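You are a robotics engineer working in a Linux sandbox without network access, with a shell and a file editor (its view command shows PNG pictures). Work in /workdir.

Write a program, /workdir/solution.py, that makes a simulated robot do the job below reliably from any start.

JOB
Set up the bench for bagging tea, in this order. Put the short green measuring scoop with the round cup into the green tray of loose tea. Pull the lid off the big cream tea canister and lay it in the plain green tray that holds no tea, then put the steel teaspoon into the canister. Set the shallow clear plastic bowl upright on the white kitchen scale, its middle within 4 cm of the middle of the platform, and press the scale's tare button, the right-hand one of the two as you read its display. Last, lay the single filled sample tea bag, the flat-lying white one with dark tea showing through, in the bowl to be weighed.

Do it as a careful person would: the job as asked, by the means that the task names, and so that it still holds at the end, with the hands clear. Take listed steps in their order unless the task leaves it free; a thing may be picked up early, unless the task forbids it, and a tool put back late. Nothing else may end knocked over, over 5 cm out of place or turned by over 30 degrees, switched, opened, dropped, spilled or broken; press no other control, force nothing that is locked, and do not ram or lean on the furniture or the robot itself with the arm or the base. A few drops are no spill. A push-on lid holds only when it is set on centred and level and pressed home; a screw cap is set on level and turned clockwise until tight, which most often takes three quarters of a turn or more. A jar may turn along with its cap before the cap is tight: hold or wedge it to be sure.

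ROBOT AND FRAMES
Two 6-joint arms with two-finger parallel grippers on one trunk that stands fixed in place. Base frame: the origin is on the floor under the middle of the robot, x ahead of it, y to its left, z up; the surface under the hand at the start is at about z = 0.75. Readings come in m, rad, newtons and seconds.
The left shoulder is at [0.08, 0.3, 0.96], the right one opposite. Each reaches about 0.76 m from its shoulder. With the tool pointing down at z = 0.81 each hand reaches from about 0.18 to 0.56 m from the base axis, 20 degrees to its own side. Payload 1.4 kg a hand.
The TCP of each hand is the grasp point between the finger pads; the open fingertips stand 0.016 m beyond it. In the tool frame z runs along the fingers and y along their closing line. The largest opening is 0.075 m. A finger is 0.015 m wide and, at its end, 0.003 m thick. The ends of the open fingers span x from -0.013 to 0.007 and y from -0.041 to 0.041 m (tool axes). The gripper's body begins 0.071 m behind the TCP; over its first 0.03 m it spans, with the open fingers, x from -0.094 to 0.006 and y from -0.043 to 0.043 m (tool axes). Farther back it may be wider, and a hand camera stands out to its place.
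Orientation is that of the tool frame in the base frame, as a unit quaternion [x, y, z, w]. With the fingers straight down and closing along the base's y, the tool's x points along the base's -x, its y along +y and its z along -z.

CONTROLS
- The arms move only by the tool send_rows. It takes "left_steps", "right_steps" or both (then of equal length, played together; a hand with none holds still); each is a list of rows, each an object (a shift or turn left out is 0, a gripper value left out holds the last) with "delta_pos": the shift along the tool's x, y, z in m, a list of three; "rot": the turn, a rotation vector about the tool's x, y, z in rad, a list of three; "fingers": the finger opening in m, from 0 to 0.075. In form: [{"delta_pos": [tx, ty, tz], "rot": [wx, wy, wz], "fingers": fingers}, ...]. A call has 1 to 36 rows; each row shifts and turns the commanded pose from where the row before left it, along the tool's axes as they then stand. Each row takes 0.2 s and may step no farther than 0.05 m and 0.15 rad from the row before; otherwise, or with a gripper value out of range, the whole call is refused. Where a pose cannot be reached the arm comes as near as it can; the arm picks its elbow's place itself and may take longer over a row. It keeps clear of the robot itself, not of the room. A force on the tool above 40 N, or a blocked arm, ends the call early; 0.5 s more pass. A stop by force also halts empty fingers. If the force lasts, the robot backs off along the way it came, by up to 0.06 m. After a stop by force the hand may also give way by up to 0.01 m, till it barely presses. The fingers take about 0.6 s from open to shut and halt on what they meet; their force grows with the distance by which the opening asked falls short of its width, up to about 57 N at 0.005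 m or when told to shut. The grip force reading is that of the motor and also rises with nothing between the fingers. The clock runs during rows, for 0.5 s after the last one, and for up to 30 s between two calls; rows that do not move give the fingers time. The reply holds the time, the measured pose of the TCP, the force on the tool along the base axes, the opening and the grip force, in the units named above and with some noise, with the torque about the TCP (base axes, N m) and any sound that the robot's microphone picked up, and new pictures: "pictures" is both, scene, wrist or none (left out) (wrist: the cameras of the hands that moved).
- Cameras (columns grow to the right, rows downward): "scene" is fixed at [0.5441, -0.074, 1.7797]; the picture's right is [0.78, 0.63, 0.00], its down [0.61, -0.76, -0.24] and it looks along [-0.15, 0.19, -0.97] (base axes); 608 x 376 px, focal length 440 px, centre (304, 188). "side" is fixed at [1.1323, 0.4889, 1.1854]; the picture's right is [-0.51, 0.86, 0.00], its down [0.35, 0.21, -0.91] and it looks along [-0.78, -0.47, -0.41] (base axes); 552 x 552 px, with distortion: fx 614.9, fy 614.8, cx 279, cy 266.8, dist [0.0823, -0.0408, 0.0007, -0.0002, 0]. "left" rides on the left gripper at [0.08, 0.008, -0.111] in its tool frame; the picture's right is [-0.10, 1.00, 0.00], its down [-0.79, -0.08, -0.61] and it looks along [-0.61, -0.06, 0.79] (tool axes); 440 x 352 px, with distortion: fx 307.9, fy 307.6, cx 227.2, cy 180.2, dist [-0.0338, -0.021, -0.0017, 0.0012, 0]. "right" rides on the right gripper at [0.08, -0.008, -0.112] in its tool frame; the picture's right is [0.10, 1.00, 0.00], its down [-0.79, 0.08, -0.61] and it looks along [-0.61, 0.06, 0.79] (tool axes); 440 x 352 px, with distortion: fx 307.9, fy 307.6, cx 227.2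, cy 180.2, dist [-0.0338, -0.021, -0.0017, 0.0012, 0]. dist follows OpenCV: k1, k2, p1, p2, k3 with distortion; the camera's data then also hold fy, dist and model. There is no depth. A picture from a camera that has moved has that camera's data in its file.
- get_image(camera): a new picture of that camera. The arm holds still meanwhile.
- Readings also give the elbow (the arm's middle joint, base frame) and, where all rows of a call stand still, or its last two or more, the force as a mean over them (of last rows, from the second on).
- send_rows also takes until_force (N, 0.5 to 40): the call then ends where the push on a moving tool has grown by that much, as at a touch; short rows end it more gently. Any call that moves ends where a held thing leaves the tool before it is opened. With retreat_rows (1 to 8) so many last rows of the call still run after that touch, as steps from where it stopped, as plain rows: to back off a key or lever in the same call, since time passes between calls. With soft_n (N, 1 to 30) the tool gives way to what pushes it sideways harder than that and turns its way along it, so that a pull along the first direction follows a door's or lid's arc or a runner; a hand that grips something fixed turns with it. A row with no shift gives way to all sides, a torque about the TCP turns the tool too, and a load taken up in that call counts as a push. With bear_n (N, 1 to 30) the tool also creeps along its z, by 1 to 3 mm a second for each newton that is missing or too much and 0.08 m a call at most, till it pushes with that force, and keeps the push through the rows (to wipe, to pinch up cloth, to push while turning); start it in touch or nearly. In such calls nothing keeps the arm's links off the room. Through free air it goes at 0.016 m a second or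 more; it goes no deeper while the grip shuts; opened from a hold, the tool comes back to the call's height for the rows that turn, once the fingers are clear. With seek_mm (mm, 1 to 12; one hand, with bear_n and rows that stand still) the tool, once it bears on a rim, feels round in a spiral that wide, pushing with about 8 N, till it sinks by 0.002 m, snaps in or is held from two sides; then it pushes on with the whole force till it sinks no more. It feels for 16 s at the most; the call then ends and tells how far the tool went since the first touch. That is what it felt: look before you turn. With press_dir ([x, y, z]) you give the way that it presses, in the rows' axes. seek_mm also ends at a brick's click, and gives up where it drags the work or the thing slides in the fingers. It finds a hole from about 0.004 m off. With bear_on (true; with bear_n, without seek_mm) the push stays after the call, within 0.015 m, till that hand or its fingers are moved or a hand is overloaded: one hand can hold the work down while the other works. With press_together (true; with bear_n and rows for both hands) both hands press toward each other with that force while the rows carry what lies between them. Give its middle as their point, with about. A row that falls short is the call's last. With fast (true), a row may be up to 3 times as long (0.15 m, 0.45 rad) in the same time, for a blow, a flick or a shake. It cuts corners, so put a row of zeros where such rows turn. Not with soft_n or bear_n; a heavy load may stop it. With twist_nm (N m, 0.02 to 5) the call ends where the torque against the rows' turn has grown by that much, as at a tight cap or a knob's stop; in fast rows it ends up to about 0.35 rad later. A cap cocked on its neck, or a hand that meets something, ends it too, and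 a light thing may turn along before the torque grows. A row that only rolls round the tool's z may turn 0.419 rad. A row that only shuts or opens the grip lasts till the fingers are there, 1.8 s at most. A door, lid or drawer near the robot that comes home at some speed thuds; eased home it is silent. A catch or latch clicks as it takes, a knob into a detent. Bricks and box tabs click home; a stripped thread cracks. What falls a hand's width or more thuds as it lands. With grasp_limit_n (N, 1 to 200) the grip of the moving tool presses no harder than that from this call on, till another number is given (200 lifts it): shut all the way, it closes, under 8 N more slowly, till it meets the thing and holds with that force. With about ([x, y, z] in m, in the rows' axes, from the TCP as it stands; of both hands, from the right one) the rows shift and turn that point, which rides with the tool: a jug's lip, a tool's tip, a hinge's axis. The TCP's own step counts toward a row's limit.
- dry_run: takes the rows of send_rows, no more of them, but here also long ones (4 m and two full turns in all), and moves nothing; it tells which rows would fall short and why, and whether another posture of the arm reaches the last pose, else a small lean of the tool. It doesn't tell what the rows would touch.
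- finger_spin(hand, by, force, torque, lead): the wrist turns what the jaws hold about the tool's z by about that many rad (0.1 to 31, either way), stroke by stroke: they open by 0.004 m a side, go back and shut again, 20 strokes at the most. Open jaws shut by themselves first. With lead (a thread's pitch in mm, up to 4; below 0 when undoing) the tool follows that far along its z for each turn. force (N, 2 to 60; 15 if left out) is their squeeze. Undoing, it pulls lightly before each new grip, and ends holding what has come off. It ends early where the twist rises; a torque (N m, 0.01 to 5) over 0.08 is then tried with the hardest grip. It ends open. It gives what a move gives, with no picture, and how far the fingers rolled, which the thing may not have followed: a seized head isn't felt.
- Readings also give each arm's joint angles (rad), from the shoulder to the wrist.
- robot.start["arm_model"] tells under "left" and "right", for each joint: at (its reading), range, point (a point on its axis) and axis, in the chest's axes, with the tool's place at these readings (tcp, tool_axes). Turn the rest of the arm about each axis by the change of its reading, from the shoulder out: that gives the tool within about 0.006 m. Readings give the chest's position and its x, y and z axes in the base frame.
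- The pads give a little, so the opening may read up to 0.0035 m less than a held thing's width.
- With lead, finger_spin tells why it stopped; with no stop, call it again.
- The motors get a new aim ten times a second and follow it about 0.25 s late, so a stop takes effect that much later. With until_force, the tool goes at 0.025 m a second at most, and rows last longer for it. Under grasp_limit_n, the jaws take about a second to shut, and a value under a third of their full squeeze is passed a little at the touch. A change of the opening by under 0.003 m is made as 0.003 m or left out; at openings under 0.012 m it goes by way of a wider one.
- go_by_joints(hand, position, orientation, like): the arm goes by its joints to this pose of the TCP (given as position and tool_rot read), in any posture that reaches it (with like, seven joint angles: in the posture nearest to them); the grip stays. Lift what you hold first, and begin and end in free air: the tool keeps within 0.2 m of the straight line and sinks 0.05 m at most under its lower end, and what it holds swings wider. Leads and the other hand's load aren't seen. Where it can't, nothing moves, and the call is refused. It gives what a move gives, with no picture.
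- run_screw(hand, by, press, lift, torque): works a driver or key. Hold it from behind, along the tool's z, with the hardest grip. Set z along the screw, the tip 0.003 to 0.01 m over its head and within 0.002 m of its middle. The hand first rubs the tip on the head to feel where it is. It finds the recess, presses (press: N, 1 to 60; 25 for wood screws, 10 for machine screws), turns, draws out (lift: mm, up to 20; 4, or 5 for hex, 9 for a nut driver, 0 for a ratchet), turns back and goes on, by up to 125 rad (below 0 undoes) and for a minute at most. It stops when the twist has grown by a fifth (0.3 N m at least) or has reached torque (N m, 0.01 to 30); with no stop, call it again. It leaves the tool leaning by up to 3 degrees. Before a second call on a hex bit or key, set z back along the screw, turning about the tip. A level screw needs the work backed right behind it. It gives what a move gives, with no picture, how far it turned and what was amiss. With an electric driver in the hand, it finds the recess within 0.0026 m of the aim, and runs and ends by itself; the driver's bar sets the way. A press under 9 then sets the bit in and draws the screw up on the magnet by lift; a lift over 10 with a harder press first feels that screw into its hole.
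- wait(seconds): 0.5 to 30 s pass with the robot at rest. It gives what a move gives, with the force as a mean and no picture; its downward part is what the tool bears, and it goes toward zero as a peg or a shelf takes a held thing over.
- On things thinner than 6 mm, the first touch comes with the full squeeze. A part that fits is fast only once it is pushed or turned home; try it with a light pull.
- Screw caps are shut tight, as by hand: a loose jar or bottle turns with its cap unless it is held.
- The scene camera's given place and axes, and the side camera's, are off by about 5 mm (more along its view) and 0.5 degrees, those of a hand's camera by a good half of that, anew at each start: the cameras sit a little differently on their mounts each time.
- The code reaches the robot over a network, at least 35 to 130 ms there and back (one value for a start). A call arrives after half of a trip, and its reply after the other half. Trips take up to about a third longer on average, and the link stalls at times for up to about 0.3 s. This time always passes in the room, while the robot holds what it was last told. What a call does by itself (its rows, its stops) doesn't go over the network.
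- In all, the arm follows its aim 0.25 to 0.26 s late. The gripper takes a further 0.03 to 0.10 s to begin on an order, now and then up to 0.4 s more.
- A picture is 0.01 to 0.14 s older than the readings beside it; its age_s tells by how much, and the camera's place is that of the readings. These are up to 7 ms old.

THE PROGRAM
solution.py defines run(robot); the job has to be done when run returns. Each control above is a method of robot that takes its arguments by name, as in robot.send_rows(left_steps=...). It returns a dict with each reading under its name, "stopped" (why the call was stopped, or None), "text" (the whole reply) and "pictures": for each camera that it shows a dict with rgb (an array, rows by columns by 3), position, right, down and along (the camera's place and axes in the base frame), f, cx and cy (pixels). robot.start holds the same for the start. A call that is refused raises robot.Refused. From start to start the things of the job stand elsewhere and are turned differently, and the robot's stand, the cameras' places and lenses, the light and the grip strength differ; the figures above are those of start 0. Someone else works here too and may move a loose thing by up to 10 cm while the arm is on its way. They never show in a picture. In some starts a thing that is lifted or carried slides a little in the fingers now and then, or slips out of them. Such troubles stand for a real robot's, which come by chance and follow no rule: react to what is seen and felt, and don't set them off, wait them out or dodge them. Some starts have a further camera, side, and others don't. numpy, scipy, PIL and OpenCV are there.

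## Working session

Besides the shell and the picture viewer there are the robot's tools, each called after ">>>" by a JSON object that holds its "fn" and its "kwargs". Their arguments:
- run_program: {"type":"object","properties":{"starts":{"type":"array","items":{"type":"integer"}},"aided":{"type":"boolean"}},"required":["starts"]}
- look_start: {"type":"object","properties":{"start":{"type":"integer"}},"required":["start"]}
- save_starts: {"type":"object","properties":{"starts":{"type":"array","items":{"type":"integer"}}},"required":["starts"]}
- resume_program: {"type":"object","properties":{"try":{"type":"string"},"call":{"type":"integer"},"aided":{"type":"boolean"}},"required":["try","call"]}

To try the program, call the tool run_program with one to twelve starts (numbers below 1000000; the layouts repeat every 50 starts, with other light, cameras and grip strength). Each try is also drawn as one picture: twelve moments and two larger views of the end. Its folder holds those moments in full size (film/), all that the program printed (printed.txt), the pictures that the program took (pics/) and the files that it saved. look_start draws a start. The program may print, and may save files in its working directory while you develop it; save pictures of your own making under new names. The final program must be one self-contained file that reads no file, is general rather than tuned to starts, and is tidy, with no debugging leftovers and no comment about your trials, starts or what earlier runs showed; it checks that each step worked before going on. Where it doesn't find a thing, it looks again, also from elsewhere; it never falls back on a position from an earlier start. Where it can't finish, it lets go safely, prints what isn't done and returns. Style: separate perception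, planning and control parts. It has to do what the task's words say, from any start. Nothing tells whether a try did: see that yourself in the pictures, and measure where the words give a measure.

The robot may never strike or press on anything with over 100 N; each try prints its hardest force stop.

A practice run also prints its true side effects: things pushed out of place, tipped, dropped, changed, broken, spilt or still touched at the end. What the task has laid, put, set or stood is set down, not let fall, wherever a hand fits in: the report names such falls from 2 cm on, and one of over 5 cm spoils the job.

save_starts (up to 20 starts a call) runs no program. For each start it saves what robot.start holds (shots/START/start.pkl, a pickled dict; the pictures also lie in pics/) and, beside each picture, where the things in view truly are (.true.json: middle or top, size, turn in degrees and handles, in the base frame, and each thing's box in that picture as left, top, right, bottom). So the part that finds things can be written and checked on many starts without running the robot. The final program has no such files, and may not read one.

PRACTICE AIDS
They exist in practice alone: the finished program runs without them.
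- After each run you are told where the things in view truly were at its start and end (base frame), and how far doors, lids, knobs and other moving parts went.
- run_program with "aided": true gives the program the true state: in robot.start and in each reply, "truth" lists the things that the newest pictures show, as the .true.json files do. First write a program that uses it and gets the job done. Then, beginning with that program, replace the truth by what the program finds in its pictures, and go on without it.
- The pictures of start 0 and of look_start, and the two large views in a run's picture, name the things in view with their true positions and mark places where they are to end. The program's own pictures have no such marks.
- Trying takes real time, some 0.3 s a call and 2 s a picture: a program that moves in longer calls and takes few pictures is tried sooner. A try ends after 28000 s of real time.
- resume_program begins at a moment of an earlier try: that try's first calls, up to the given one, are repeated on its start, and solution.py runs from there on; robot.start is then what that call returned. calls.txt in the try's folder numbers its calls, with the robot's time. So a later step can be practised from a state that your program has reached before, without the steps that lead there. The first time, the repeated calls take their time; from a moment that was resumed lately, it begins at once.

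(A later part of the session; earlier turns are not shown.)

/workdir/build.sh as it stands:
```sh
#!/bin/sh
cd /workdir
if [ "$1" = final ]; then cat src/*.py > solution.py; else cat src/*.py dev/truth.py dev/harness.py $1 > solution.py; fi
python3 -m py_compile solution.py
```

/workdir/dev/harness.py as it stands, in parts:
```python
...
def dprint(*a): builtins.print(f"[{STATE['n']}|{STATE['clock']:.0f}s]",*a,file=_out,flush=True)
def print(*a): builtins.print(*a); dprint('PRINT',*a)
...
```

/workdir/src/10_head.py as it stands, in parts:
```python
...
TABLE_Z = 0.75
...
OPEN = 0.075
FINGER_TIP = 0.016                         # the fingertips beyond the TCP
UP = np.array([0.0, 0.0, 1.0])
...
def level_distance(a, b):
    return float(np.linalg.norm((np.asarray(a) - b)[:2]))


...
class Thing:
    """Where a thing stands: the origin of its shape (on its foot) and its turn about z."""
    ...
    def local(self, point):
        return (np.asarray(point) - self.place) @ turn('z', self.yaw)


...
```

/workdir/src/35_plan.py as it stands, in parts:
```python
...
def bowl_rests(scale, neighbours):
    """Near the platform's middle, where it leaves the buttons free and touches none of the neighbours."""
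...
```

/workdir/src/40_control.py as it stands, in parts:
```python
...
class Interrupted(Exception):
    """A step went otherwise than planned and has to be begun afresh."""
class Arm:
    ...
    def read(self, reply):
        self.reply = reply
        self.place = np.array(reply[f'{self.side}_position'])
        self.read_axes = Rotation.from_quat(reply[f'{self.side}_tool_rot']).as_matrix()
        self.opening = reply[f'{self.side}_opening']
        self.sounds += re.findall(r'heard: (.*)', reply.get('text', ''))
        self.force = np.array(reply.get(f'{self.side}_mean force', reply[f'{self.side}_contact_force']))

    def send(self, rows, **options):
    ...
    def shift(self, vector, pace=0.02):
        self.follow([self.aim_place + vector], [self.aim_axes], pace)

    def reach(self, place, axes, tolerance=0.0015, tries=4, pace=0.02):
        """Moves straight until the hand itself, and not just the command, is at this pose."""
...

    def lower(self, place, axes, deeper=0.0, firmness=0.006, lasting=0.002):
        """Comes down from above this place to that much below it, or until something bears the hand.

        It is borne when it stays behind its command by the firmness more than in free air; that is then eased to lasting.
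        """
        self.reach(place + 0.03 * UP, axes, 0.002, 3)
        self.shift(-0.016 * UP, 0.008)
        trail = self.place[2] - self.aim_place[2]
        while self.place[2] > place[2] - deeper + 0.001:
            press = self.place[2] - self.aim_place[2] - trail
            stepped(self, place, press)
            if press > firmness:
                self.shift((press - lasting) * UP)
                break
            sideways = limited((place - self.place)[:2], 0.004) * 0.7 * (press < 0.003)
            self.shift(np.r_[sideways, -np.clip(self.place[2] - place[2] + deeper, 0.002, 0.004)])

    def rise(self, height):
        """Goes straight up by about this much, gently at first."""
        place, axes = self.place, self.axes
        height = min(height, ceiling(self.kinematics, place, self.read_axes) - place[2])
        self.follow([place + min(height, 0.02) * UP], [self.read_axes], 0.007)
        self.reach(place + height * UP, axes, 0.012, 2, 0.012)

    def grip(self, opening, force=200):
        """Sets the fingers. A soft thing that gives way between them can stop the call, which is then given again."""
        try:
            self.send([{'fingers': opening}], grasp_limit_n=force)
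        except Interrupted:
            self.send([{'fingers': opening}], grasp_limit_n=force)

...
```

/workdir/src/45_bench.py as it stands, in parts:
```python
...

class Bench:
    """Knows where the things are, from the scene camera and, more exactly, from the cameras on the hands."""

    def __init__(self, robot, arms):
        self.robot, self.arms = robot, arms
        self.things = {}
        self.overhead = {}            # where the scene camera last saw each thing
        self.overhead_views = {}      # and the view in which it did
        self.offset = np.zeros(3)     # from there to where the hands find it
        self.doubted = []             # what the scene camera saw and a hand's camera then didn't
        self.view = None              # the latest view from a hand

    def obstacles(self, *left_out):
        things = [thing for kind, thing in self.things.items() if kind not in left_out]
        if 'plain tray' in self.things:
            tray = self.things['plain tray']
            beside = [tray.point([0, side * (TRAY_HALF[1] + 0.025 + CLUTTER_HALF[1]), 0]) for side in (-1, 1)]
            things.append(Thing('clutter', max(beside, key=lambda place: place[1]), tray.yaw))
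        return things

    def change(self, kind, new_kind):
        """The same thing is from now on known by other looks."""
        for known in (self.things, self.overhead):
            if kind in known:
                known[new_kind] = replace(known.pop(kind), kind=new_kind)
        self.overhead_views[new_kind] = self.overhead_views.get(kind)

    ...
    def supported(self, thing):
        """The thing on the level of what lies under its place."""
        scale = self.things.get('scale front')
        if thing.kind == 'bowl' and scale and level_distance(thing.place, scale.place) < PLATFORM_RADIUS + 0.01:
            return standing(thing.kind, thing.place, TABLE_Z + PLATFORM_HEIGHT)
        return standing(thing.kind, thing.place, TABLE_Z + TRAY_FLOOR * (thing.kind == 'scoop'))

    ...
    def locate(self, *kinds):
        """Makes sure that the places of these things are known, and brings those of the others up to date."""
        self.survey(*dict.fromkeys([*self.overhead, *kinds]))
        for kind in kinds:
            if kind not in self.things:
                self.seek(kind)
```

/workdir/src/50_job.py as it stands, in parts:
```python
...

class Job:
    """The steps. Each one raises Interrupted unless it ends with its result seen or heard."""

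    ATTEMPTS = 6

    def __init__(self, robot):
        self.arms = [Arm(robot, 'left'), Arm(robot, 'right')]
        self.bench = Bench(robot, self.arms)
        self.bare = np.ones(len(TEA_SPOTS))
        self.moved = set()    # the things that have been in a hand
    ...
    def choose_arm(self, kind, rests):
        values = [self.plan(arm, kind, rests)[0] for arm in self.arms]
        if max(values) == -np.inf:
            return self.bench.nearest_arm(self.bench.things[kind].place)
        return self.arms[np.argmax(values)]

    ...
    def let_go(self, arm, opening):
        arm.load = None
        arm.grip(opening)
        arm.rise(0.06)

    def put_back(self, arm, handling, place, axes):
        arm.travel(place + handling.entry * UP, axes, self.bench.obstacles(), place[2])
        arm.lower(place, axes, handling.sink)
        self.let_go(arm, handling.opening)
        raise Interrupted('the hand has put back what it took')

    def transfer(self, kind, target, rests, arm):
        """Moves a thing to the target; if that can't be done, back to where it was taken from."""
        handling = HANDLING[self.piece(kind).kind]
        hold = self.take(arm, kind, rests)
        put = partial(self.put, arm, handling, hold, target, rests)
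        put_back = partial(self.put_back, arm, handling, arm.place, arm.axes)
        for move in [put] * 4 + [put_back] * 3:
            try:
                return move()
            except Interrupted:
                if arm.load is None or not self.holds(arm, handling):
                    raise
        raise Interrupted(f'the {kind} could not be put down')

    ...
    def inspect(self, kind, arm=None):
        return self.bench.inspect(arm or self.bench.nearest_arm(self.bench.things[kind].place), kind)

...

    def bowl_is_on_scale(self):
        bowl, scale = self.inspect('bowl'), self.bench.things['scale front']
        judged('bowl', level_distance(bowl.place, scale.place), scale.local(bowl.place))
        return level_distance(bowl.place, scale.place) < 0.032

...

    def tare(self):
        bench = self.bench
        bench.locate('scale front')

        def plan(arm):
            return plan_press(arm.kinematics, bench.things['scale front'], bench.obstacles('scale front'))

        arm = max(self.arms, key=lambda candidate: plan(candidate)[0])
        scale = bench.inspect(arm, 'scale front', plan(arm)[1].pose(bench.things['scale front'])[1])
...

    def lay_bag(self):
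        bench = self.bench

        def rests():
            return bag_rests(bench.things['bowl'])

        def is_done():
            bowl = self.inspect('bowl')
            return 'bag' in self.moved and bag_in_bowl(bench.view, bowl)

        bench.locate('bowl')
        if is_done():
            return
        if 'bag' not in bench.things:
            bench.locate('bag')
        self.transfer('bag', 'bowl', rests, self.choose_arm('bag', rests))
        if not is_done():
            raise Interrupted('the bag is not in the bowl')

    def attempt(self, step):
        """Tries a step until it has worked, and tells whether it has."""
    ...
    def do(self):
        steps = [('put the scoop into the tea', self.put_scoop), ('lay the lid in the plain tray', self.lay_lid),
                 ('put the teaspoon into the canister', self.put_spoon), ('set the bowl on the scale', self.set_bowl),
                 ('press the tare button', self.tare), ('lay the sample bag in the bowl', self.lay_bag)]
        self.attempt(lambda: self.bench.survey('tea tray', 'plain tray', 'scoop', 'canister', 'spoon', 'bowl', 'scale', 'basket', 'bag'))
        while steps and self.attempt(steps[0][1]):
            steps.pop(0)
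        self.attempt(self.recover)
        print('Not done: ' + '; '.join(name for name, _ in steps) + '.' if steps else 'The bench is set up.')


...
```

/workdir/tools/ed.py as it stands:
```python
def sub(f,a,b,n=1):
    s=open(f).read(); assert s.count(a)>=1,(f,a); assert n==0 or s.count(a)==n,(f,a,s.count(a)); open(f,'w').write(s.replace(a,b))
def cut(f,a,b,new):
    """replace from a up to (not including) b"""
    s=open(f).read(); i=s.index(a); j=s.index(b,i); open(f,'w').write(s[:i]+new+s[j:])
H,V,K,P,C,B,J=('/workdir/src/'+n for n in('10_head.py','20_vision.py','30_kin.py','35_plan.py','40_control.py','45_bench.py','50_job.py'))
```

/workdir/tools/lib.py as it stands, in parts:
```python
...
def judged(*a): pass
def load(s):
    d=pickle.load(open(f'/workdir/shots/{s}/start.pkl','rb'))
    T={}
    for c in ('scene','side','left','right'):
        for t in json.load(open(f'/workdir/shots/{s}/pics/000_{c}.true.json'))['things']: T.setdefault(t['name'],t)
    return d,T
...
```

```bash
cd /workdir && grep -B3 -A2 "heard: snap" runs/01[4568]*/out.txt | cut -c1-230
```

```text
runs/014_start1/out.txt-[65|76s]   at canister err [0 0 0] deg [ 0.2  0.1 -0.2] lead [-2  2 -6] f [1.  0.4 2.6] open 46.0 0.0 T[470 270 858] yaw-90 tilt0 z[836 880]
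runs/014_start1/out.txt-[66|77s] SOUND heard: pop
runs/014_start1/out.txt-[66|77s]   shut canister err [1 0 0] deg [-0.1 -0.3 -0.2] lead [-3  2 -5] f [ 1.3 -0.7  1.9] open 20.3 49.8 T[470 270 858] yaw-90 tilt0 z[835 880]
runs/014_start1/out.txt:[67|78s] SOUND heard: snap
runs/014_start1/out.txt-[68|79s] SOUND heard: pop
runs/014_start1/out.txt-[69|80s]   lifted canister err [0 0 0] deg [0. 0. 0.] lead [ 5  1 11] f [-4.3  1.1 -3.6] open 20.3 49.4 T[466 271 884] yaw-90 tilt1 z[861 907]
--
runs/015_start14/out.txt-[59|72s]   at canister err [-1  0  0] deg [ 0.1 -1.  -0.4] lead [ 0  1 -3] f [-0.1  1.2  2.4] open 45.6 0.0 T[414 207 858] yaw96 tilt0 z[836 880]
runs/015_start14/out.txt-[60|73s] SOUND heard: pop
runs/015_start14/out.txt-[60|73s]   shut canister err [ 0  0 -1] deg [ 0.3 -1.  -0.3] lead [ 0  1 -3] f [-0.3  0.4  1.3] open 20.2 48.9 T[414 207 857] yaw97 tilt0 z[835 880]
runs/015_start14/out.txt:[61|74s] SOUND heard: snap
runs/015_start14/out.txt-[62|75s] SOUND heard: pop
runs/015_start14/out.txt-[63|76s]   lifted canister err [0 0 0] deg [0. 0. 0.] lead [ 4 -1  9] f [ 4.9 -1.9 -1.8] open 20.4 49.7 T[410 208 885] yaw97 tilt1 z[861 908]
--
runs/016_start23/out.txt-[60|76s]   at canister err [ 0 -1  0] deg [-0.4 -1.  -0.2] lead [-2  0 -4] f [0.7 0.2 1.6] open 45.6 0.1 T[438 171 858] yaw-3 tilt0 z[836 880]
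runs/016_start23/out.txt-[61|77s] SOUND heard: pop
runs/016_start23/out.txt-[61|77s]   shut canister err [0 0 0] deg [-0.3 -0.9 -0.1] lead [-2  0 -3] f [0.4 0.2 1.7] open 19.5 59.1 T[437 171 858] yaw-3 tilt0 z[835 880]
runs/016_start23/out.txt:[62|78s] SOUND heard: snap
runs/016_start23/out.txt-[63|80s] SOUND heard: pop
runs/016_start23/out.txt-[64|81s]   lifted canister err [0 0 0] deg [0. 0. 0.] lead [ 4 -2  9] f [-0.3 -0.8 -3.2] open 19.5 59.2 T[432 173 884] yaw-3 tilt1 z[861 907]
--
runs/016_start27/out.txt-[62|77s]   at canister err [-1  0  0] deg [-0.2 -0.3  0.2] lead [ 0  0 -2] f [-0.2 -0.6  2.3] open 45.6 0.1 T[399 211 858] yaw-98 tilt0 z[836 880]
runs/016_start27/out.txt-[63|79s] SOUND heard: pop
runs/016_start27/out.txt-[63|79s]   shut canister err [ 0 -1  1] deg [-0.3 -0.8  0.1] lead [-1  1 -3] f [0.3 0.3 1.9] open 20.4 55.0 T[399 211 858] yaw-98 tilt0 z[836 880]
runs/016_start27/out.txt:[64|80s] SOUND heard: snap
runs/016_start27/out.txt-[65|81s] SOUND heard: pop
runs/016_start27/out.txt-[66|82s]   lifted canister err [0 0 0] deg [0. 0. 0.] lead [ 5 -1  9] f [ 1.6  0.1 -4.9] open 20.4 55.2 T[395 212 884] yaw-98 tilt1 z[861 907]
--
runs/018_start33/out.txt-[61|72s]   at canister err [0 0 0] deg [-0.  -0.2  0.2] lead [-1  1 -4] f [-0.5  0.9  3.3] open 46.1 0.0 T[348 179 858] yaw-19 tilt0 z[836 880]
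runs/018_start33/out.txt-[62|73s] SOUND heard: pop
runs/018_start33/out.txt-[62|73s]   shut canister err [1 0 0] deg [ 0.1 -0.2  0.1] lead [-1  0 -4] f [-2.6 -0.4  2.2] open 19.8 52.9 T[348 179 858] yaw-19 tilt0 z[836 880]
runs/018_start33/out.txt:[63|73s] SOUND heard: snap
runs/018_start33/out.txt-[64|75s] SOUND heard: pop
runs/018_start33/out.txt-[65|76s]   lifted canister err [0 0 0] deg [0. 0. 0.] lead [ 5 -2  7] f [ 0.2 -0.2 -3.5] open 20.2 53.4 T[345 180 886] yaw-19 tilt1 z[863 908]
--
runs/018_start38/out.txt-[61|76s]   at canister err [ 0 -1  1] deg [-0.6 -0.6  0. ] lead [-2  0 -4] f [-0.5  1.   3.5] open 45.8 0.0 T[359 167 858] yaw-167 tilt0 z[836 880]
runs/018_start38/out.txt-[62|78s] SOUND heard: pop
runs/018_start38/out.txt-[62|78s]   shut canister err [1 0 0] deg [-0.6 -0.6 -0.1] lead [-3 -1 -3] f [ 0.1 -0.6  2. ] open 20.4 58.3 T[359 166 857] yaw-167 tilt0 z[835 879]
runs/018_start38/out.txt:[63|78s] SOUND heard: snap
runs/018_start38/out.txt-[64|80s] SOUND heard: pop
runs/018_start38/out.txt-[65|81s]   lifted canister err [0 0 0] deg [0. 0. 0.] lead [ 4 -2  9] f [ 0.1 -1.2 -3.8] open 20.4 60.4 T[356 168 885] yaw-167 tilt1 z[862 908]
```

```bash
cd /workdir && grep -hE "  left spoon" runs/01[68]*/out.txt | sed 's/.*T\[/T[/' | head -20; grep -hE "^\S+ hold (bowl|tare|bag|spoon|scoop|canister)" runs/01[4568]*/out.txt | awk '{print $3,$4}' | sort | uniq -c; grep -E "MOVED|basket|bowl|bag" runs/016_start29/out.txt | cut -c1-200 | tail -32
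```

```text
T[391 184 817] yaw174 tilt68 z[749 886]
T[444 143 815] yaw108 tilt98 z[748 883]
T[433 224 810] yaw-131 tilt50 z[752 869]
T[425 269 808] yaw-162 tilt107 z[749 867]
T[404 167 809] yaw-174 tilt52 z[749 870]
T[396 195 810] yaw78 tilt54 z[748 871]
T[408 232 808] yaw-133 tilt98 z[747 870]
T[407 248 812] yaw-168 tilt58 z[749 876]
T[359 240 820] yaw71 tilt48 z[763 878]
T[405 267 807] yaw-136 tilt51 z[748 866]
T[429 222 809] yaw-133 tilt48 z[752 865]
T[403 145 817] yaw87 tilt64 z[751 883]
T[362 177 809] yaw-176 tilt54 z[749 870]
T[419 205 808] yaw86 tilt48 z[750 865]
T[458 255 809] yaw93 tilt53 z[749 870]
T[363 183 808] yaw-167 tilt51 z[749 867]
T[396 248 808] yaw91 tilt52 z[748 868]
T[373 170 811] yaw180 tilt53 z[751 871]
T[400 211 809] yaw92 tilt52 z[750 869]
T[425 288 815] yaw-143 tilt62 z[750 881]
     36 bag right
      1 bowl left
     35 bowl right
     40 canister left
     43 scoop left
     24 spoon left
     24 spoon right
     36 tare right
[5|6s]    see#0 S bowl q1.00 [428  32 750] yaw-0 err [  8 -18   0] 
[5|6s]    see#0 S basket q0.90 [ 602 -278  752] yaw178 err [  5 -16   2] -1
[5|6s]    see#0 S bag q0.96 [ 392 -267  750] yaw-0 err [  2 -17   0] -0
[145|170s]    like#21 basket 0.77
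[145|170s]    see#21 S basket q0.91 [ 608 -279  752] yaw178 err [  6 -16   2] -0
[149|176s]    see#23 r bowl q1.20 [421  43 750] yaw-0 err [ 1 -7  0]  tw [-0.2 -0.  -0.3]
[149|176s] hold bowl right -0.03 [363  -8 784] pit22 lat12 roll89 rm0.53
[153|180s]    conf#24 r bowl q1.00 [423  46 747] yaw0 err [ 3 -4 -3]  tw [ 0.3  0.  -0.2]
[159|186s]   at bowl err [0 0 0] deg [-0.1  0.4 -0.1] lead [-2 -2 -4] f [-0.2  1.1  1.9] open 30.4 0.0 T[420  50 769] yaw-90 tilt0 z[750 788]
[160|188s]   shut bowl err [-2 -2 -3] deg [-0.2  0.4 -0.1] lead [ 0  0 -2] f [0.3 0.  1.4] open 4.1 22.4 T[421  44 774] yaw-94 tilt5 z[745 802]
[163|192s]   lifted bowl err [0 0 0] deg [0. 0. 0.] lead [3 3 9] f [ 0.   1.4 -3.5] open 4.1 22.4 T[421  43 802] yaw-94 tilt5 z[774 830]
[163|192s] release bowl right -0.03 [ 518 -142  817] pit24 lat6 roll76 rm0.77
[167|196s]   over bowl err [-2  1 45] deg [-0.4 -0.2 -0.2] lead [ 2 -1 -5] f [1.7 0.7 2.9] open 4.1 22.6 T[ 582 -103  858] yaw-106 tilt6 z[829 888]
[179|205s]   down bowl err [  5   1 -10] deg [ 0.2 -1.6 -0.1] lead [-8 -2 -8] f [3.  1.2 2.1] open 4.1 23.0 T[ 589 -103  806] yaw-106 tilt7 z[773 839]
[182|209s]   left bowl err [ 5  2 48] deg [ 0.4 -1.2  0.1] lead [ 2 -1 10] f [ 2.1  1.2 -2.2] open 30.2 0.1 T[ 589 -102  801] yaw-106 tilt0 z[782 820]
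[185|213s]    see#27 r bowl q1.09 [ 588 -106  781] yaw0 err [-1 -4 -1]  tw [ 0.1 -0.1  0.1]
[185|213s]    JUDGE bowl 0.017 [ 8 15 30]
[210|241s]    see#32 S bowl q0.90 [ 595 -120  783] yaw-0 err [  6 -18   1] 
[212|245s]    see#33 r bowl q1.09 [ 589 -104  781] yaw0 err [ 0 -2 -1]  tw [ 0.  -0.1 -0. ]
[214|248s]    see#34 r bag q1.20 [ 388 -252  750] yaw-1 err [-2 -2  0] -1 tw [-0.1 -0.1 -0.1]
[214|248s] hold bag right -0.48 [ 362 -252  765] pit29 lat6 roll10 rm0.53
[218|252s]    conf#35 r bag q1.00 [ 388 -251  746] yaw-1 err [-2 -1 -4] -1 tw [0.  0.2 0. ]
[227|259s]   at bag err [1 0 1] deg [-0.5 -1.2 -0. ] lead [ -4   1 -10] f [-6.1 -0.3 16.1] open 74.8 0.1 T[ 390 -250  757] yaw-90 tilt93 z[746 768]
[228|260s]   shut bag err [2 0 1] deg [-0.6 -1.4 -0.2] lead [ -5   1 -10] f [-5.5 -1.3 13.1] open 38.6 6.0 T[ 388 -252  773] yaw0 tilt0 z
[233|266s]   lifted bag err [0 0 0] deg [0. 0. 0.] lead [3 1 3] f [-1.3 -0.3 -3.6] open 37.7 0.1 T[ 383 -253  807] yaw0 tilt0 z
[233|266s] release bag right -0.31 [ 564 -104  802] pit28 lat11 roll20 rm0.61
[237|270s]   over bag err [ 2  0 60] deg [ 0.4 -0.6  0.1] lead [ -2   0 -10] f [ 1.4  1.  -0.1] open 37.7 0.4 T[ 588 -103  868] yaw0 tilt0 z
[247|278s]   down bag err [1 0 5] deg [ 0.2 -0.5  0.1] lead [-3 -1 -9] f [-0.7  0.1  1.1] open 37.7 0.3 T[ 586 -102  813] yaw0 tilt0 z
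[250|282s]   left bag err [ 2 -1 63] deg [ 0.  -0.3 -0.1] lead [ 2  3 12] f [-5.7 -2.3 -3. ] open 74.8 0.0 T[ 592 -102  794] yaw0 tilt0 z
[253|286s]    see#38 r bowl q1.08 [ 589 -105  781] yaw0 err [ 0 -3 -1]  tw [ 0.1 -0.   0. ]
[253|286s]    JUDGE bag 0.666 413
[255|288s] VERDICT ok bowl 16 scoop tilt 4 bag 3 shifts {'pink basket': 5}
```

```bash
cd /workdir && grep -nE "spoon|basket|ROUTE|STOP" runs/016_start29/out.txt | cut -c1-200 | head -30; python3 - <<'E'
import pickle,numpy as np
L=pickle.load(open('/workdir/runs/016_start29/log.pkl','rb'))
for i,e in enumerate(L):
    for t in e.get('truth') or []:
        if t['name']=='pink basket': print(i,e['tag'],e.get('side'),np.round(t.get('centre',t.get('top')),4),t.get('yaw'))
E
```

```text
5:[5|6s]    see#0 S spoon q0.96 [ 408 -147  750] yaw101 err [  7 -19   0] 1
8:[5|6s]    see#0 S basket q0.90 [ 602 -278  752] yaw178 err [  5 -16   2] -1
42:[94|112s]    see#16 r spoon q1.09 [ 401 -133  749] yaw99 err [ 0 -5 -1] -1 tw [-0.7 -0.3 -1.1]
43:[94|112s] hold spoon right -0.29 [ 406 -165  765] pit-3 lat15 roll103 rm0.28
44:[98|118s]    conf#17 r spoon q0.85 [ 401 -132  749] yaw99 err [ 0 -4 -1] -1 tw [-0.1 -0.1 -0.2]
46:[110|128s]   at spoon err [0 0 1] deg [-0.2  0.2  0.3] lead [ -1   1 -13] f [-3.8 -1.6  5.2] open 26.7 0.3 T[ 401 -128  757] yaw100 tilt0 z[750 764]
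47:[111|130s]   shut spoon err [0 0 1] deg [-0.1  0.2  0.5] lead [ -1   0 -13] f [-2.6 -1.3  7.2] open 7.0 31.9 T[ 403 -133  757] yaw99 tilt2 z[750 765]
48:[114|133s]   lifted spoon err [0 0 0] deg [0. 0. 0.] lead [4 1 8] f [ 4.1  1.5 -3.2] open 7.0 31.5 T[ 402 -133  785] yaw99 tilt2 z[778 793]
49:[114|133s] release spoon right -0.19 [418 245 854] pit69 lat51 roll16 rm0.60
50:[118|140s]   over spoon err [ -2   0 118] deg [0.6 0.2 0.4] lead [ 2  0 -8] f [1.5 0.1 1.8] open 7.0 32.0 T[403 247 942] yaw-166 tilt62 z[ 876 1007]
52:[135|154s]   down spoon err [ 1  3 -9] deg [ 1.4 -0.9  0. ] lead [ 1 -3 -6] f [ 1.9  2.  -0.6] open 7.0 31.8 T[406 249 815] yaw-167 tilt62 z[750 880]
53:[138|159s]   left spoon err [ 0  2 45] deg [ 1.2 -0.8  0.3] lead [ 2  2 18] f [ 0.1 -0.3 -2.6] open 26.1 0.1 T[407 248 812] yaw-168 tilt58 z[749 876]
55:[142|167s]    JUDGE spoon 0.018 2.490682
56:[145|170s]    like#21 basket 0.77
57:[145|170s]    see#21 S basket q0.91 [ 608 -279  752] yaw178 err [  6 -16   2] -0
90:[230|262s] STOPPED stopped in row 4 (right hand): the held thing left the tool; the commanded pose is now the measured one
100:[255|288s] VERDICT ok bowl 16 scoop tilt 4 bag 3 shifts {'pink basket': 5}
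16 see spoon 1.09 right [ 0.597 -0.262  0.786] -91.0
17 conf spoon 0.85 right [ 0.597 -0.262  0.786] -91.0
21 scene None [ 0.602 -0.263  0.786] -92.0
22 see scale 1.10 right [ 0.602 -0.263  0.786] -92.0
30 conf scale front 0.91 right [ 0.602 -0.263  0.786] -92.0
31 conf scale front 0.89 right [ 0.602 -0.263  0.786] -92.0
34 see bag 1.20 right [ 0.602 -0.263  0.786] -92.0
35 conf bag 1.00 right [ 0.602 -0.263  0.786] -92.0
36 bag over right [ 0.602 -0.263  0.786] -92.0
37 scene None [ 0.602 -0.263  0.786] -92.0
```

```bash
cd /workdir && cp -r src dev/src_018 && python3 - <<'E'
exec(open('/workdir/tools/ed.py').read())
sub(C,'''    def lower(self, place, axes, deeper=0.0, firmness=0.006, lasting=0.002):
        """Comes down from above this place to that much below it, or until something bears the hand.

        It is borne when it stays behind its command by the firmness more than in free air; that is then eased to lasting.
        """
        self.reach(place + 0.03 * UP, axes, 0.002, 3)
        self.shift(-0.016 * UP, 0.008)
''','''    def lower(self, place, axes, deeper=0.0, firmness=0.006, lasting=0.002):
        """Lines up above this place and descends on it."""
        self.reach(place + 0.03 * UP, axes, 0.002, 3)
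        self.descend(place, deeper, firmness, lasting)

    def descend(self, place, deeper=0.0, firmness=0.006, lasting=0.002):
        """Comes down from free air above this place to that much below it, or until something bears the hand.

        It is borne when it stays behind its command by the firmness more than in free air; that is then eased to lasting.
        """
        self.shift(-0.016 * UP, 0.008)
''')
sub(B,'''class Bench:
    """Knows''','''class KnownThings(dict):
    """Things by their kind. Asking for one whose place isn't known interrupts the step that needs it."""

    def __missing__(self, kind):
        raise Interrupted(f'the place of the {kind} is not known')


class Bench:
    """Knows''')
sub(B,'self.things = {}\n','self.things = KnownThings()\n')
sub(J,'''        raise Interrupted('the hand has put back what it took')

''','''        raise Interrupted('the hand has put back what it took')

    def put_down(self, arm, handling):
        arm.descend(np.r_[arm.place[:2], TABLE_Z + FINGER_TIP])
        self.let_go(arm, handling.opening)
        raise Interrupted('the hand has put down what it took')

''')
sub(J,'''        """Moves a thing to the target; if that can't be done, back to where it was taken from."""''',
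'''        """Moves a thing to the target; if that can't be done, back to where it was, or else straight down."""''')
sub(J,'''        for move in [put] * 4 + [put_back] * 3:''','''        put_down = partial(self.put_down, arm, handling)
        for move in [put] * 4 + [put_back] * 2 + [put_down] * 2:''')
E
grep -n "def set_bowl" -B6 -A22 src/50_job.py >/dev/null; echo ok
```

```text
ok
```

```bash
cd /workdir && python3 - <<'E'
exec(open('/workdir/tools/ed.py').read())
cut(J,'    def bowl_is_on_scale(self):','    def tare(self):','''    def bowl_is_on_scale(self, tolerance):
        scale, bowl = self.inspect('scale front'), self.inspect('bowl')
        judged('bowl', level_distance(bowl.place, scale.place), scale.local(bowl.place))
        return level_distance(bowl.place, scale.place) < tolerance

    def set_bowl(self, tolerance):
        bench = self.bench

        def rests():
            return bowl_rests(bench.things['scale front'], bench.obstacles('scale front', 'bowl'))

        scale = 'scale front' if 'scale front' in bench.things or 'bowl' in self.moved else 'scale'
        bench.locate(scale, 'bowl')
        if 'bowl' in self.moved and self.bowl_is_on_scale(tolerance):
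            return
        if scale == 'scale':
            self.inspect('scale')
            bench.change('scale', 'scale front')
        self.transfer('bowl', 'scale front', rests, self.choose_arm('bowl', rests))
        bench.things['bowl'] = bench.supported(Thing('bowl', rests().spots[0]))
        if not self.bowl_is_on_scale(tolerance):
            raise Interrupted('the bowl is not on the middle of the scale')

''')
E
grep -n "inspect(scale, arm)" dev/src_018/50_job.py
```

```text
221:        self.inspect(scale, arm)
```

```bash
cd /workdir && python3 - <<'E'
exec(open('/workdir/tools/ed.py').read())
cut(J,'    def set_bowl(self, tolerance):','    def tare(self):','''    def set_bowl(self, tolerance):
        bench = self.bench
        scale = 'scale front' if 'scale front' in bench.things or 'bowl' in self.moved else 'scale'

        def rests():
            return bowl_rests(bench.things[scale], bench.obstacles(scale, 'bowl'))

        bench.locate(scale, 'bowl')
        if 'bowl' in self.moved and self.bowl_is_on_scale(tolerance):
            return
        arm = self.choose_arm('bowl', rests)
        self.inspect(scale, arm)
        bench.change(scale, 'scale front')
        scale = 'scale front'
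        self.transfer('bowl', scale, rests, arm)
        bench.things['bowl'] = bench.supported(Thing('bowl', rests().spots[0]))
        if not self.bowl_is_on_scale(tolerance):
            raise Interrupted('the bowl is not on the middle of the scale')

''')
sub(J,'    def tare(self):','    def press_tare(self):')
sub(J,'''    def lay_bag(self):''','''    def tare_bowl(self):
        self.set_bowl(BOWL_SET_WITHIN)
        self.press_tare()
        if not self.bowl_is_on_scale(BOWL_KEPT_WITHIN):
            raise Interrupted('the bowl has left the middle of the scale')

    def lay_bag(self):''')
cut(J,'        steps = [(','        self.attempt(lambda','''        steps = [('put the scoop into the tea', self.put_scoop),
                 ('lay the lid in the plain tray', self.lay_lid),
                 ('put the teaspoon into the canister', self.put_spoon),
                 ('set the bowl on the scale and press the tare button', self.tare_bowl),
                 ('lay the sample bag in the bowl', self.lay_bag),
                 ('leave the bowl on the middle of the scale', partial(self.set_bowl, BOWL_KEPT_WITHIN))]
''')
sub(J,'''class Job:
''','''BOWL_SET_WITHIN = 0.032      # of the platform's middle, which leaves a margin for a later nudge
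BOWL_KEPT_WITHIN = 0.038


class Job:
''')
E
cat > dev/inj_slip.py <<'E'

# ---- emulated troubles: each thing slips once at its first lift ----
_put=Job.put; SLIPPED=set()
def put(self,arm,handling,hold,target,rests):
    if target not in SLIPPED:
        SLIPPED.add(target)
        arm.rise(0.03); o=arm.opening
        dprint('INJECT slip',target)
        arm.grip(min(o+0.03,OPEN) if target!='bowl' else OPEN); arm.send([arm.STILL]*3); arm.shift(0.025*UP); arm.grip(handling.shut)
        if target=='bowl': arm.load=None
        STATE['held']=None
        raise Interrupted('injected slip')
    return _put(self,arm,handling,hold,target,rests)
Job.put=put
E
./build.sh dev/inj_slip.py && echo built
```

```text
built
```

```bash
cd /workdir && sed -i "/if target=='bowl': arm.load=None/d" dev/inj_slip.py && ./build.sh dev/inj_slip.py && echo built
```

```text
built
```

>>> {"fn": "run_program", "kwargs": {"starts": [51,52,53], "aided": true}}

```text
start 51: the program ran to its end; ended at 490 s after 330 calls; force stops 0; side effects: teaspoon on the floor; picture: runs/019_start51/film.png
truly, at the start (base frame, m): measuring scoop middle [0.685, 0.278, 0.767], turned -123.0 degrees; tea tray middle [0.702, 0.12, 0.78], turned -88.0 degrees; stock canister middle [0.47, 0.27, 0.8], turned -90.0 degrees; spare tray top [0.691, 0.286, 0.754], turned -87.0 degrees; teaspoon middle [0.427, -0.067, 0.757], turned 74.0 degrees; weighing bowl middle [0.47, 0.1, 0.769], turned -90.0 degrees; scale platform top [0.629, -0.064, 0.782], turned -90.0 degrees; tare button middle [0.539, -0.051, 0.772], slid to -0.0 (shut 0.0, open 0.002); sample tea bag middle [0.44, -0.2, 0.757], turned -90.0 degrees; lid middle [0.47, 0.27, 0.858], turned -90.0 degrees; empty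 tea bag middle [0.567, -0.208, 0.754]; empty tea bag middle [0.577, -0.206, 0.758]; empty tea bag middle [0.576, -0.202, 0.756]; empty tea bag middle [0.587, -0.216, 0.757]; filled tea bag middle [0.603, 0.423, 0.825], turned -89.0 degrees; filled tea bag middle [0.623, 0.424, 0.825], turned -90.0 degrees
truly, at the end (base frame, m): measuring scoop middle [0.694, 0.313, 0.767], turned -155.0 degrees; tea tray middle [0.702, 0.12, 0.78], turned -88.0 degrees; stock canister middle [0.469, 0.27, 0.8], turned -90.0 degrees; spare tray top [0.689, 0.286, 0.754], turned -87.0 degrees; teaspoon middle [0.458, 0.225, 0.007], turned 118.0 degrees; weighing bowl middle [0.47, 0.1, 0.769], turned -90.0 degrees; scale platform top [0.629, -0.064, 0.782], turned -90.0 degrees; tare button middle [0.539, -0.051, 0.772], slid to -0.0 (shut 0.0, open 0.002); sample tea bag middle [0.44, -0.2, 0.757], turned -90.0 degrees; empty tea bag middle [0.567, -0.208, 0.754]; empty tea bag middle [0.577, -0.206, 0.758]; empty tea bag middle [0.576, -0.202, 0.756]; empty tea bag middle [0.587, -0.216, 0.757]; filled tea bag middle [0.61, 0.5, 0.825], turned -89.0 degrees; filled tea bag middle [0.603, 0.423, 0.825], turned -89.0 degrees
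truly, parts that move: tare button slides from 0 (shut) to 2 (open) mm: -0 at the start, -0 to -0 on the way, -0 at the end; power button slides from 0 (shut) to 2 (open) mm: -0 at the start, -0 to -0 on the way, -0 at the end
Trouble: injected slip.
Trouble: injected slip.
Trouble: injected slip.
Trouble: the left arm was stopped: stopped in row 4 (left hand): the held thing left the tool; the commanded pose is now the measured one.
Trouble: the spoon was not found.
Trouble: the spoon was not found.
Trouble: the spoon was not found.
Trouble: the spoon was not found.
Not done: put the teaspoon into the canister; set the bowl on the scale and press the tare button; lay the sample bag in the bowl; leave the bowl on the middle of the scale.

start 52: the program ran to its end; ended at 536 s after 450 calls; force stops 0; side effects: measuring scoop was let fall 3 cm into its place; picture: runs/019_start52/film.png
truly, at the start (base frame, m): measuring scoop middle [0.685, 0.228, 0.767], turned -123.0 degrees; tea tray middle [0.702, 0.07, 0.78], turned -88.0 degrees; stock canister middle [0.444, 0.212, 0.8], turned -80.0 degrees; spare tray top [0.691, 0.236, 0.754], turned -87.0 degrees; teaspoon middle [0.45, -0.1, 0.757], turned 0.0 degrees; weighing bowl middle [0.47, 0.05, 0.769], turned -90.0 degrees; scale platform top [0.629, -0.114, 0.782], turned -90.0 degrees; tare button middle [0.539, -0.101, 0.772], slid to -0.0 (shut 0.0, open 0.002); sample tea bag middle [0.44, -0.25, 0.757], turned -90.0 degrees; lid middle [0.444, 0.212, 0.858], turned -80.0 degrees; empty tea bag middle [0.567, -0.258, 0.754]; empty tea bag middle [0.577, -0.256, 0.758]; empty tea bag middle [0.576, -0.252, 0.756]; empty tea bag middle [0.587, -0.266, 0.757]; filled tea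 bag middle [0.603, 0.373, 0.825], turned -89.0 degrees; filled tea bag middle [0.623, 0.374, 0.825], turned -90.0 degrees
truly, at the end (base frame, m): measuring scoop middle [0.679, 0.23, 0.767], turned -125.0 degrees; tea tray middle [0.702, 0.07, 0.78], turned -88.0 degrees; stock canister middle [0.444, 0.212, 0.8], turned -80.0 degrees; spare tray top [0.691, 0.236, 0.754], turned -87.0 degrees; teaspoon middle [0.451, -0.097, 0.757], turned -2.0 degrees; weighing bowl middle [0.645, -0.094, 0.801], turned -133.0 degrees; scale platform top [0.629, -0.114, 0.782], turned -90.0 degrees; tare button middle [0.539, -0.101, 0.772], slid to -0.0 (shut 0.0, open 0.002); sample tea bag middle [0.649, -0.092, 0.794]; empty tea bag middle [0.577, -0.256, 0.758]; empty tea bag middle [0.576, -0.252, 0.756]; empty tea bag middle [0.587, -0.266, 0.757]; filled tea bag middle [0.61, 0.45, 0.825], turned -89.0 degrees; filled tea bag middle [0.617, 0.524, 0.826], turned -89.0 degrees; power button middle [0.545, -0.081, 0.772], slid to -0.0 (shut 0.0, open 0.002)
truly, parts that move: tare button slides from 0 (shut) to 2 (open) mm: -0 at the start, -0 to 1.5 on the way, -0 at the end; power button slides from 0 (shut) to 2 (open) mm: -0 at the start, -0 to -0 on the way, -0 at the end
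Trouble: injected slip.
Trouble: injected slip.
Trouble: the canister was lost from sight.
Trouble: the canister was lost from sight.
Trouble: the canister was lost from sight.
Trouble: the canister was lost from sight.
Trouble: injected slip.
Trouble: injected slip.
Trouble: the bag is not in the bowl.
The bench is set up.

start 53: the program ran to its end; ended at 463 s after 407 calls; force stops 0; side effects: none; picture: runs/019_start53/film.png
truly, at the start (base frame, m): measuring scoop middle [0.585, 0.228, 0.767], turned -123.0 degrees; tea tray middle [0.602, 0.07, 0.78], turned -88.0 degrees; stock canister middle [0.345, 0.241, 0.8], turned 88.0 degrees; spare tray top [0.591, 0.236, 0.754], turned -87.0 degrees; teaspoon middle [0.35, -0.1, 0.757], turned 0.0 degrees; weighing bowl middle [0.37, 0.05, 0.769], turned -90.0 degrees; scale platform top [0.529, -0.114, 0.782], turned -90.0 degrees; tare button middle [0.439, -0.101, 0.772], slid to -0.0 (shut 0.0, open 0.002); sample tea bag middle [0.34, -0.25, 0.757], turned -90.0 degrees; lid middle [0.345, 0.241, 0.858], turned 88.0 degrees; filled tea bag middle [0.503, 0.373, 0.825], turned -89.0 degrees; empty tea bag middle [0.467, -0.258, 0.754]; empty tea bag middle [0.477, -0.256, 0.758]; empty tea bag middle [0.476, -0.252, 0.756]; empty tea bag middle [0.487, -0.266, 0.757]; empty tea bag middle [0.484, -0.262, 0.756]
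truly, at the end (base frame, m): measuring scoop middle [0.684, 0.232, 0.767], turned -63.0 degrees; tea tray middle [0.602, 0.07, 0.78], turned -88.0 degrees; stock canister middle [0.344, 0.241, 0.8], turned 88.0 degrees; spare tray top [0.591, 0.237, 0.754], turned -87.0 degrees; teaspoon middle [0.347, 0.227, 0.816], turned 77.0 degrees; weighing bowl middle [0.538, -0.103, 0.801], turned -126.0 degrees; scale platform top [0.529, -0.114, 0.782], turned -90.0 degrees; tare button middle [0.439, -0.101, 0.772], slid to -0.0 (shut 0.0, open 0.002); sample tea bag middle [0.54, -0.104, 0.794]; empty tea bag middle [0.467, -0.259, 0.75]; empty tea bag middle [0.477, -0.256, 0.758]; empty tea bag middle [0.476, -0.252, 0.756]; empty tea bag middle [0.484, -0.262, 0.756]; empty tea bag middle [0.487, -0.266, 0.757]; filled tea bag middle [0.51, 0.45, 0.825], turned -89.0 degrees; filled tea bag middle [0.517, 0.524, 0.826], turned -89.0 degrees
truly, parts that move: tare button slides from 0 (shut) to 2 (open) mm: -0 at the start, -0 to 1.5 on the way, -0 at the end; power button slides from 0 (shut) to 2 (open) mm: -0 at the start, -0 to -0 on the way, -0 at the end
Trouble: injected slip.
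Trouble: injected slip.
Trouble: injected slip.
Trouble: injected slip.
Trouble: the bag is not in the bowl.
The bench is set up.
```

```bash
cd /workdir && sed -n 10,75p runs/019_start51/out.txt | cut -c1-200
```

```text
[9|15s]    see#2 l tea tray q1.02 [701 116 747] yaw-180 err [-1 -4 -3] -2 tw [-0.  -1.5  1.6]
[11|20s]    see#3 l scoop q0.93 [689 287 753] yaw-122 err [-3 -1 -1] 1 tw [ 0.1 -0.1  0.4]
[11|20s] hold scoop left -1.21 [662 289 778] pit27 lat16 roll76 rm0.25
[16|25s]    conf#4 l scoop q0.89 [690 286 752] yaw-124 err [-1 -2 -2] -1 tw [-0.1 -0.4  1.1]
[23|32s]     steps z/press/f 16/0/3 12/0/0 8/0/1 1/-2/2
[23|32s]   at scoop err [0 0 1] deg [ 0.3  0.3 -0.2] lead [-2  1 -9] f [-1.5 -0.3  0.8] open 24.1 0.1 T[685 278 767] yaw-123 tilt0 z[754 779]
[24|34s]   shut scoop err [2 0 0] deg [ 0.  -0.3 -0.2] lead [-5  2 -8] f [-0.3 -0.3  0.8] open 4.8 17.8 T[682 277 767] yaw-133 tilt7 z[749 785]
[27|37s] INJECT slip tea tray
[32|43s] PRINT Trouble: injected slip.
[38|53s]    see#6 l tea tray q0.84 [683 122 748] yaw2 err [-19   2  -2] 0 tw [-0.3  0.2 -0.1]
[38|53s]    JUDGE scoop 0.851 [ 7 16 18]
[43|61s]    see#8 l canister q0.94 [470 271 748] yaw-0 err [ 0  1 -2]  tw [ 0.1 -0.1  0.2]
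[43|61s] hold canister left -0.25 [462 272 877] pit40 lat0 roll0 rm0.92
[45|64s]    conf#9 l canister q0.95 [472 270 744] yaw-0 err [ 2  0 -6]  tw [ 0.1 -0.1 -0.1]
[52|70s]     steps z/press/f 12/0/1 7/-1/1 4/0/3
[52|70s]   at canister err [0 0 1] deg [0.1 0.3 0.4] lead [-2  0 -5] f [ 0.3 -0.5  1.5] open 45.6 0.0 T[470 270 858] yaw-90 tilt0 z[836 880]
[53|71s]   shut canister err [0 0 0] deg [0.2 0.4 0.4] lead [-2 -1 -4] f [-1.3  0.8  1.4] open 19.7 49.8 T[470 270 858] yaw-90 tilt0 z[836 880]
[55|73s] SOUND heard: pop
[56|74s] INJECT slip plain tray
[61|80s] PRINT Trouble: injected slip.
[69|90s]    JUDGE lid 0.109 [ 43 -81  25]
[71|93s]    see#12 S canister q0.91 [463 277 750] yaw-0 err [-6  7  0] 
[73|98s]    see#13 l canister q0.96 [470 271 748] yaw-0 err [ 1  1 -2]  tw [-0.  -0.1 -0. ]
[73|98s] hold canister left -0.37 [464 273 879] pit35 lat3 roll-41 rm0.97
[76|102s]    conf#14 l canister q0.81 [472 271 746] yaw-0 err [ 3  1 -4]  tw [-0.2 -0.2  0.1]
[81|107s] SOUND heard: snap
[84|109s]     steps z/press/f 14/0/2 10/0/2 8/2/4 7/5/6 7/9/8
[84|109s]   at canister err [ 2 -1  8] deg [-0.  -0.6  0.5] lead [-6  1 -9] f [1.5 0.4 3.9] open 45.9 0.1 T[470 270 859] yaw-89 tilt0 z[837 881]
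[85|110s]   shut canister err [ 0 -1  5] deg [-0.  -0.3  0.4] lead [-4  1 -5] f [ 0.7 -0.2  1.9] open 18.4 50.1 T[470 270 859] yaw-89 tilt0 z[837 881]
[87|113s] SOUND heard: pop
[88|114s]   lifted canister err [0 0 0] deg [0. 0. 0.] lead [ 4 -1  7] f [-0.7  0.5 -2.9] open 18.4 50.2 T[466 271 889] yaw-89 tilt1 z[866 912]
[88|114s] release canister left -0.13 [622 277 826] pit30 lat25 roll-60 rm0.58
[92|118s]   over canister err [ 1 -2 76] deg [-0.8 -0.   0.3] lead [-1  2 -6] f [ 6.1 -1.4  0.9] open 18.4 49.5 T[624 285 879] yaw-98 tilt29 z[825 933]
[98|122s] MOVED measuring scoop [681 282 767] -> [684 290 767] tilt 2 hands [622 277 832] [ 256 -341 1000]
[102|126s] MOVED measuring scoop [684 290 767] -> [689 296 766] tilt 21 hands [625 277 824] [ 256 -341 1000]
[104|129s]     steps z/press/f 12/0/1 9/0/2 5/1/2 2/2/1 0/2/1 -2/4/2 -2/8/3
[104|129s]   down canister err [  1 -10  -2] deg [ 0.4 -0.6 -0.3] lead [-2  0 -7] f [-6.4  2.2  0.2] open 18.4 50.2 T[625 279 803] yaw-99 tilt29 z[749 857]
[105|129s] MOVED measuring scoop [689 296 766] -> [694 313 767] tilt 0 hands [622 267 824] [ 256 -341 1000]
[107|133s]   left canister err [  2 -10  61] deg [ 0.3 -1.  -0.3] lead [ 0 -1  8] f [-3.5  1.3 -2.5] open 46.6 0.1 T[625 279 796] yaw-98 tilt21 z[752 840]
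[110|138s]    JUDGE lid 0.878 [-48  -7  25]
[112|140s]    like#18 open canister 0.24
[112|140s]    see#18 S open canister q0.98 [463 275 749] yaw0 err [-6  5 -1] 
[114|145s]    see#19 l open canister q1.19 [470 272 748] yaw0 err [ 1  2 -2]  tw [-0.1 -0.  -0.1]
[116|150s]    see#20 l spoon q1.13 [430 -63 750] yaw74 err [3 4 0] -0 tw [-0.1  0.1 -0.1]
[116|150s] hold spoon left -0.56 [417 -95 766] pit19 lat1 roll-56 rm0.50
[120|155s]    conf#21 l spoon q0.87 [432 -65 748] yaw73 err [ 5  2 -2] -1 tw [-0. -0.  0.]
[130|164s]     steps z/press/f 16/0/1 9/-2/1 8/0/2 6/2/5 6/6/5 6/10/6 6/14/8
[130|164s]   at spoon err [1 0 7] deg [-0.5 -0.9  0. ] lead [ -5   3 -18] f [ 3.5 -6.6  4.7] open 25.8 0.0 T[427 -67 757] yaw74 tilt0 z[750 764]
[131|166s]   shut spoon err [ 3 -3  5] deg [-1.2 -1.5  0. ] lead [ -7   6 -16] f [ 0.2 -0.1  3.1] open 1.4 30.6 T[426 -68 760] yaw85 tilt74 z[740 781]
[134|170s] INJECT slip open canister
[139|175s] PRINT Trouble: injected slip.
[147|188s]    see#23 l open canister q1.19 [470 271 747] yaw0 err [ 1  1 -3]  tw [-0.1 -0.1 -0. ]
[147|188s]    JUDGE spoon 0.563 1.056308
[151|197s]    see#24 r open canister q0.98 [462 278 763] yaw0 err [-7  8 13]  tw [-5.2  0.4 -1.2]
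[151|197s]    JUDGE spoon 0.561 0.9997282
[154|202s]    see#25 S spoon q0.59 FAIL [393 -65 750] yaw93 err [-5  0  3] 2
[156|206s]    see#26 r spoon q0.49 FAIL [ 395 -128  750] yaw-90 err [ -3 -63   3] -1 tw [ 0.1 -0.1  0.3]
[159|210s]    see#27 r spoon q0.92 [387 -53 751] yaw93 err [-11  12   4] 2 tw [-0.2  0.1 -0.4]
[163|217s]    see#28 l open canister q1.03 [470 271 747] yaw0 err [ 1  1 -3]  tw [ 0. -0.  0.]
[165|222s]    see#29 l spoon q0.84 [401 -60 751] yaw93 err [3 5 4] 2 tw [ 0.1  0.2 -0.2]
[165|222s] hold spoon left -0.54 [ 403 -100  766] pit20 lat-16 roll-37 rm0.47
[169|227s]    conf#30 l spoon q0.78 [401 -66 749] yaw93 err [ 3 -1  2] 2 tw [ 0.  0. -0.]
[178|235s]     steps z/press/f 14/0/1 9/-1/-0 6/0/2 4/2/3 4/5/3 4/9/5 4/13/6
[178|235s]   at spoon err [0 0 5] deg [ 0.2  0.3 -0.2] lead [ -2   2 -12] f [ 1.8 -3.4  1.6] open 25.8 0.0 T[398 -65 757] yaw91 tilt13 z[747 768]
[179|236s]   shut spoon err [ 1 -2  4] deg [-0.3  0.  -0. ] lead [ -3   4 -11] f [-1.1  1.1  2.3] open 7.8 33.0 T[398 -66 757] yaw90 tilt14 z[746 768]
[182|240s]   lifted spoon err [0 0 0] deg [0. 0. 0.] lead [ 1 -2  8] f [-0.4  0.4 -2.7] open 7.8 33.0 T[399 -67 790] yaw90 tilt14 z[779 801]
```

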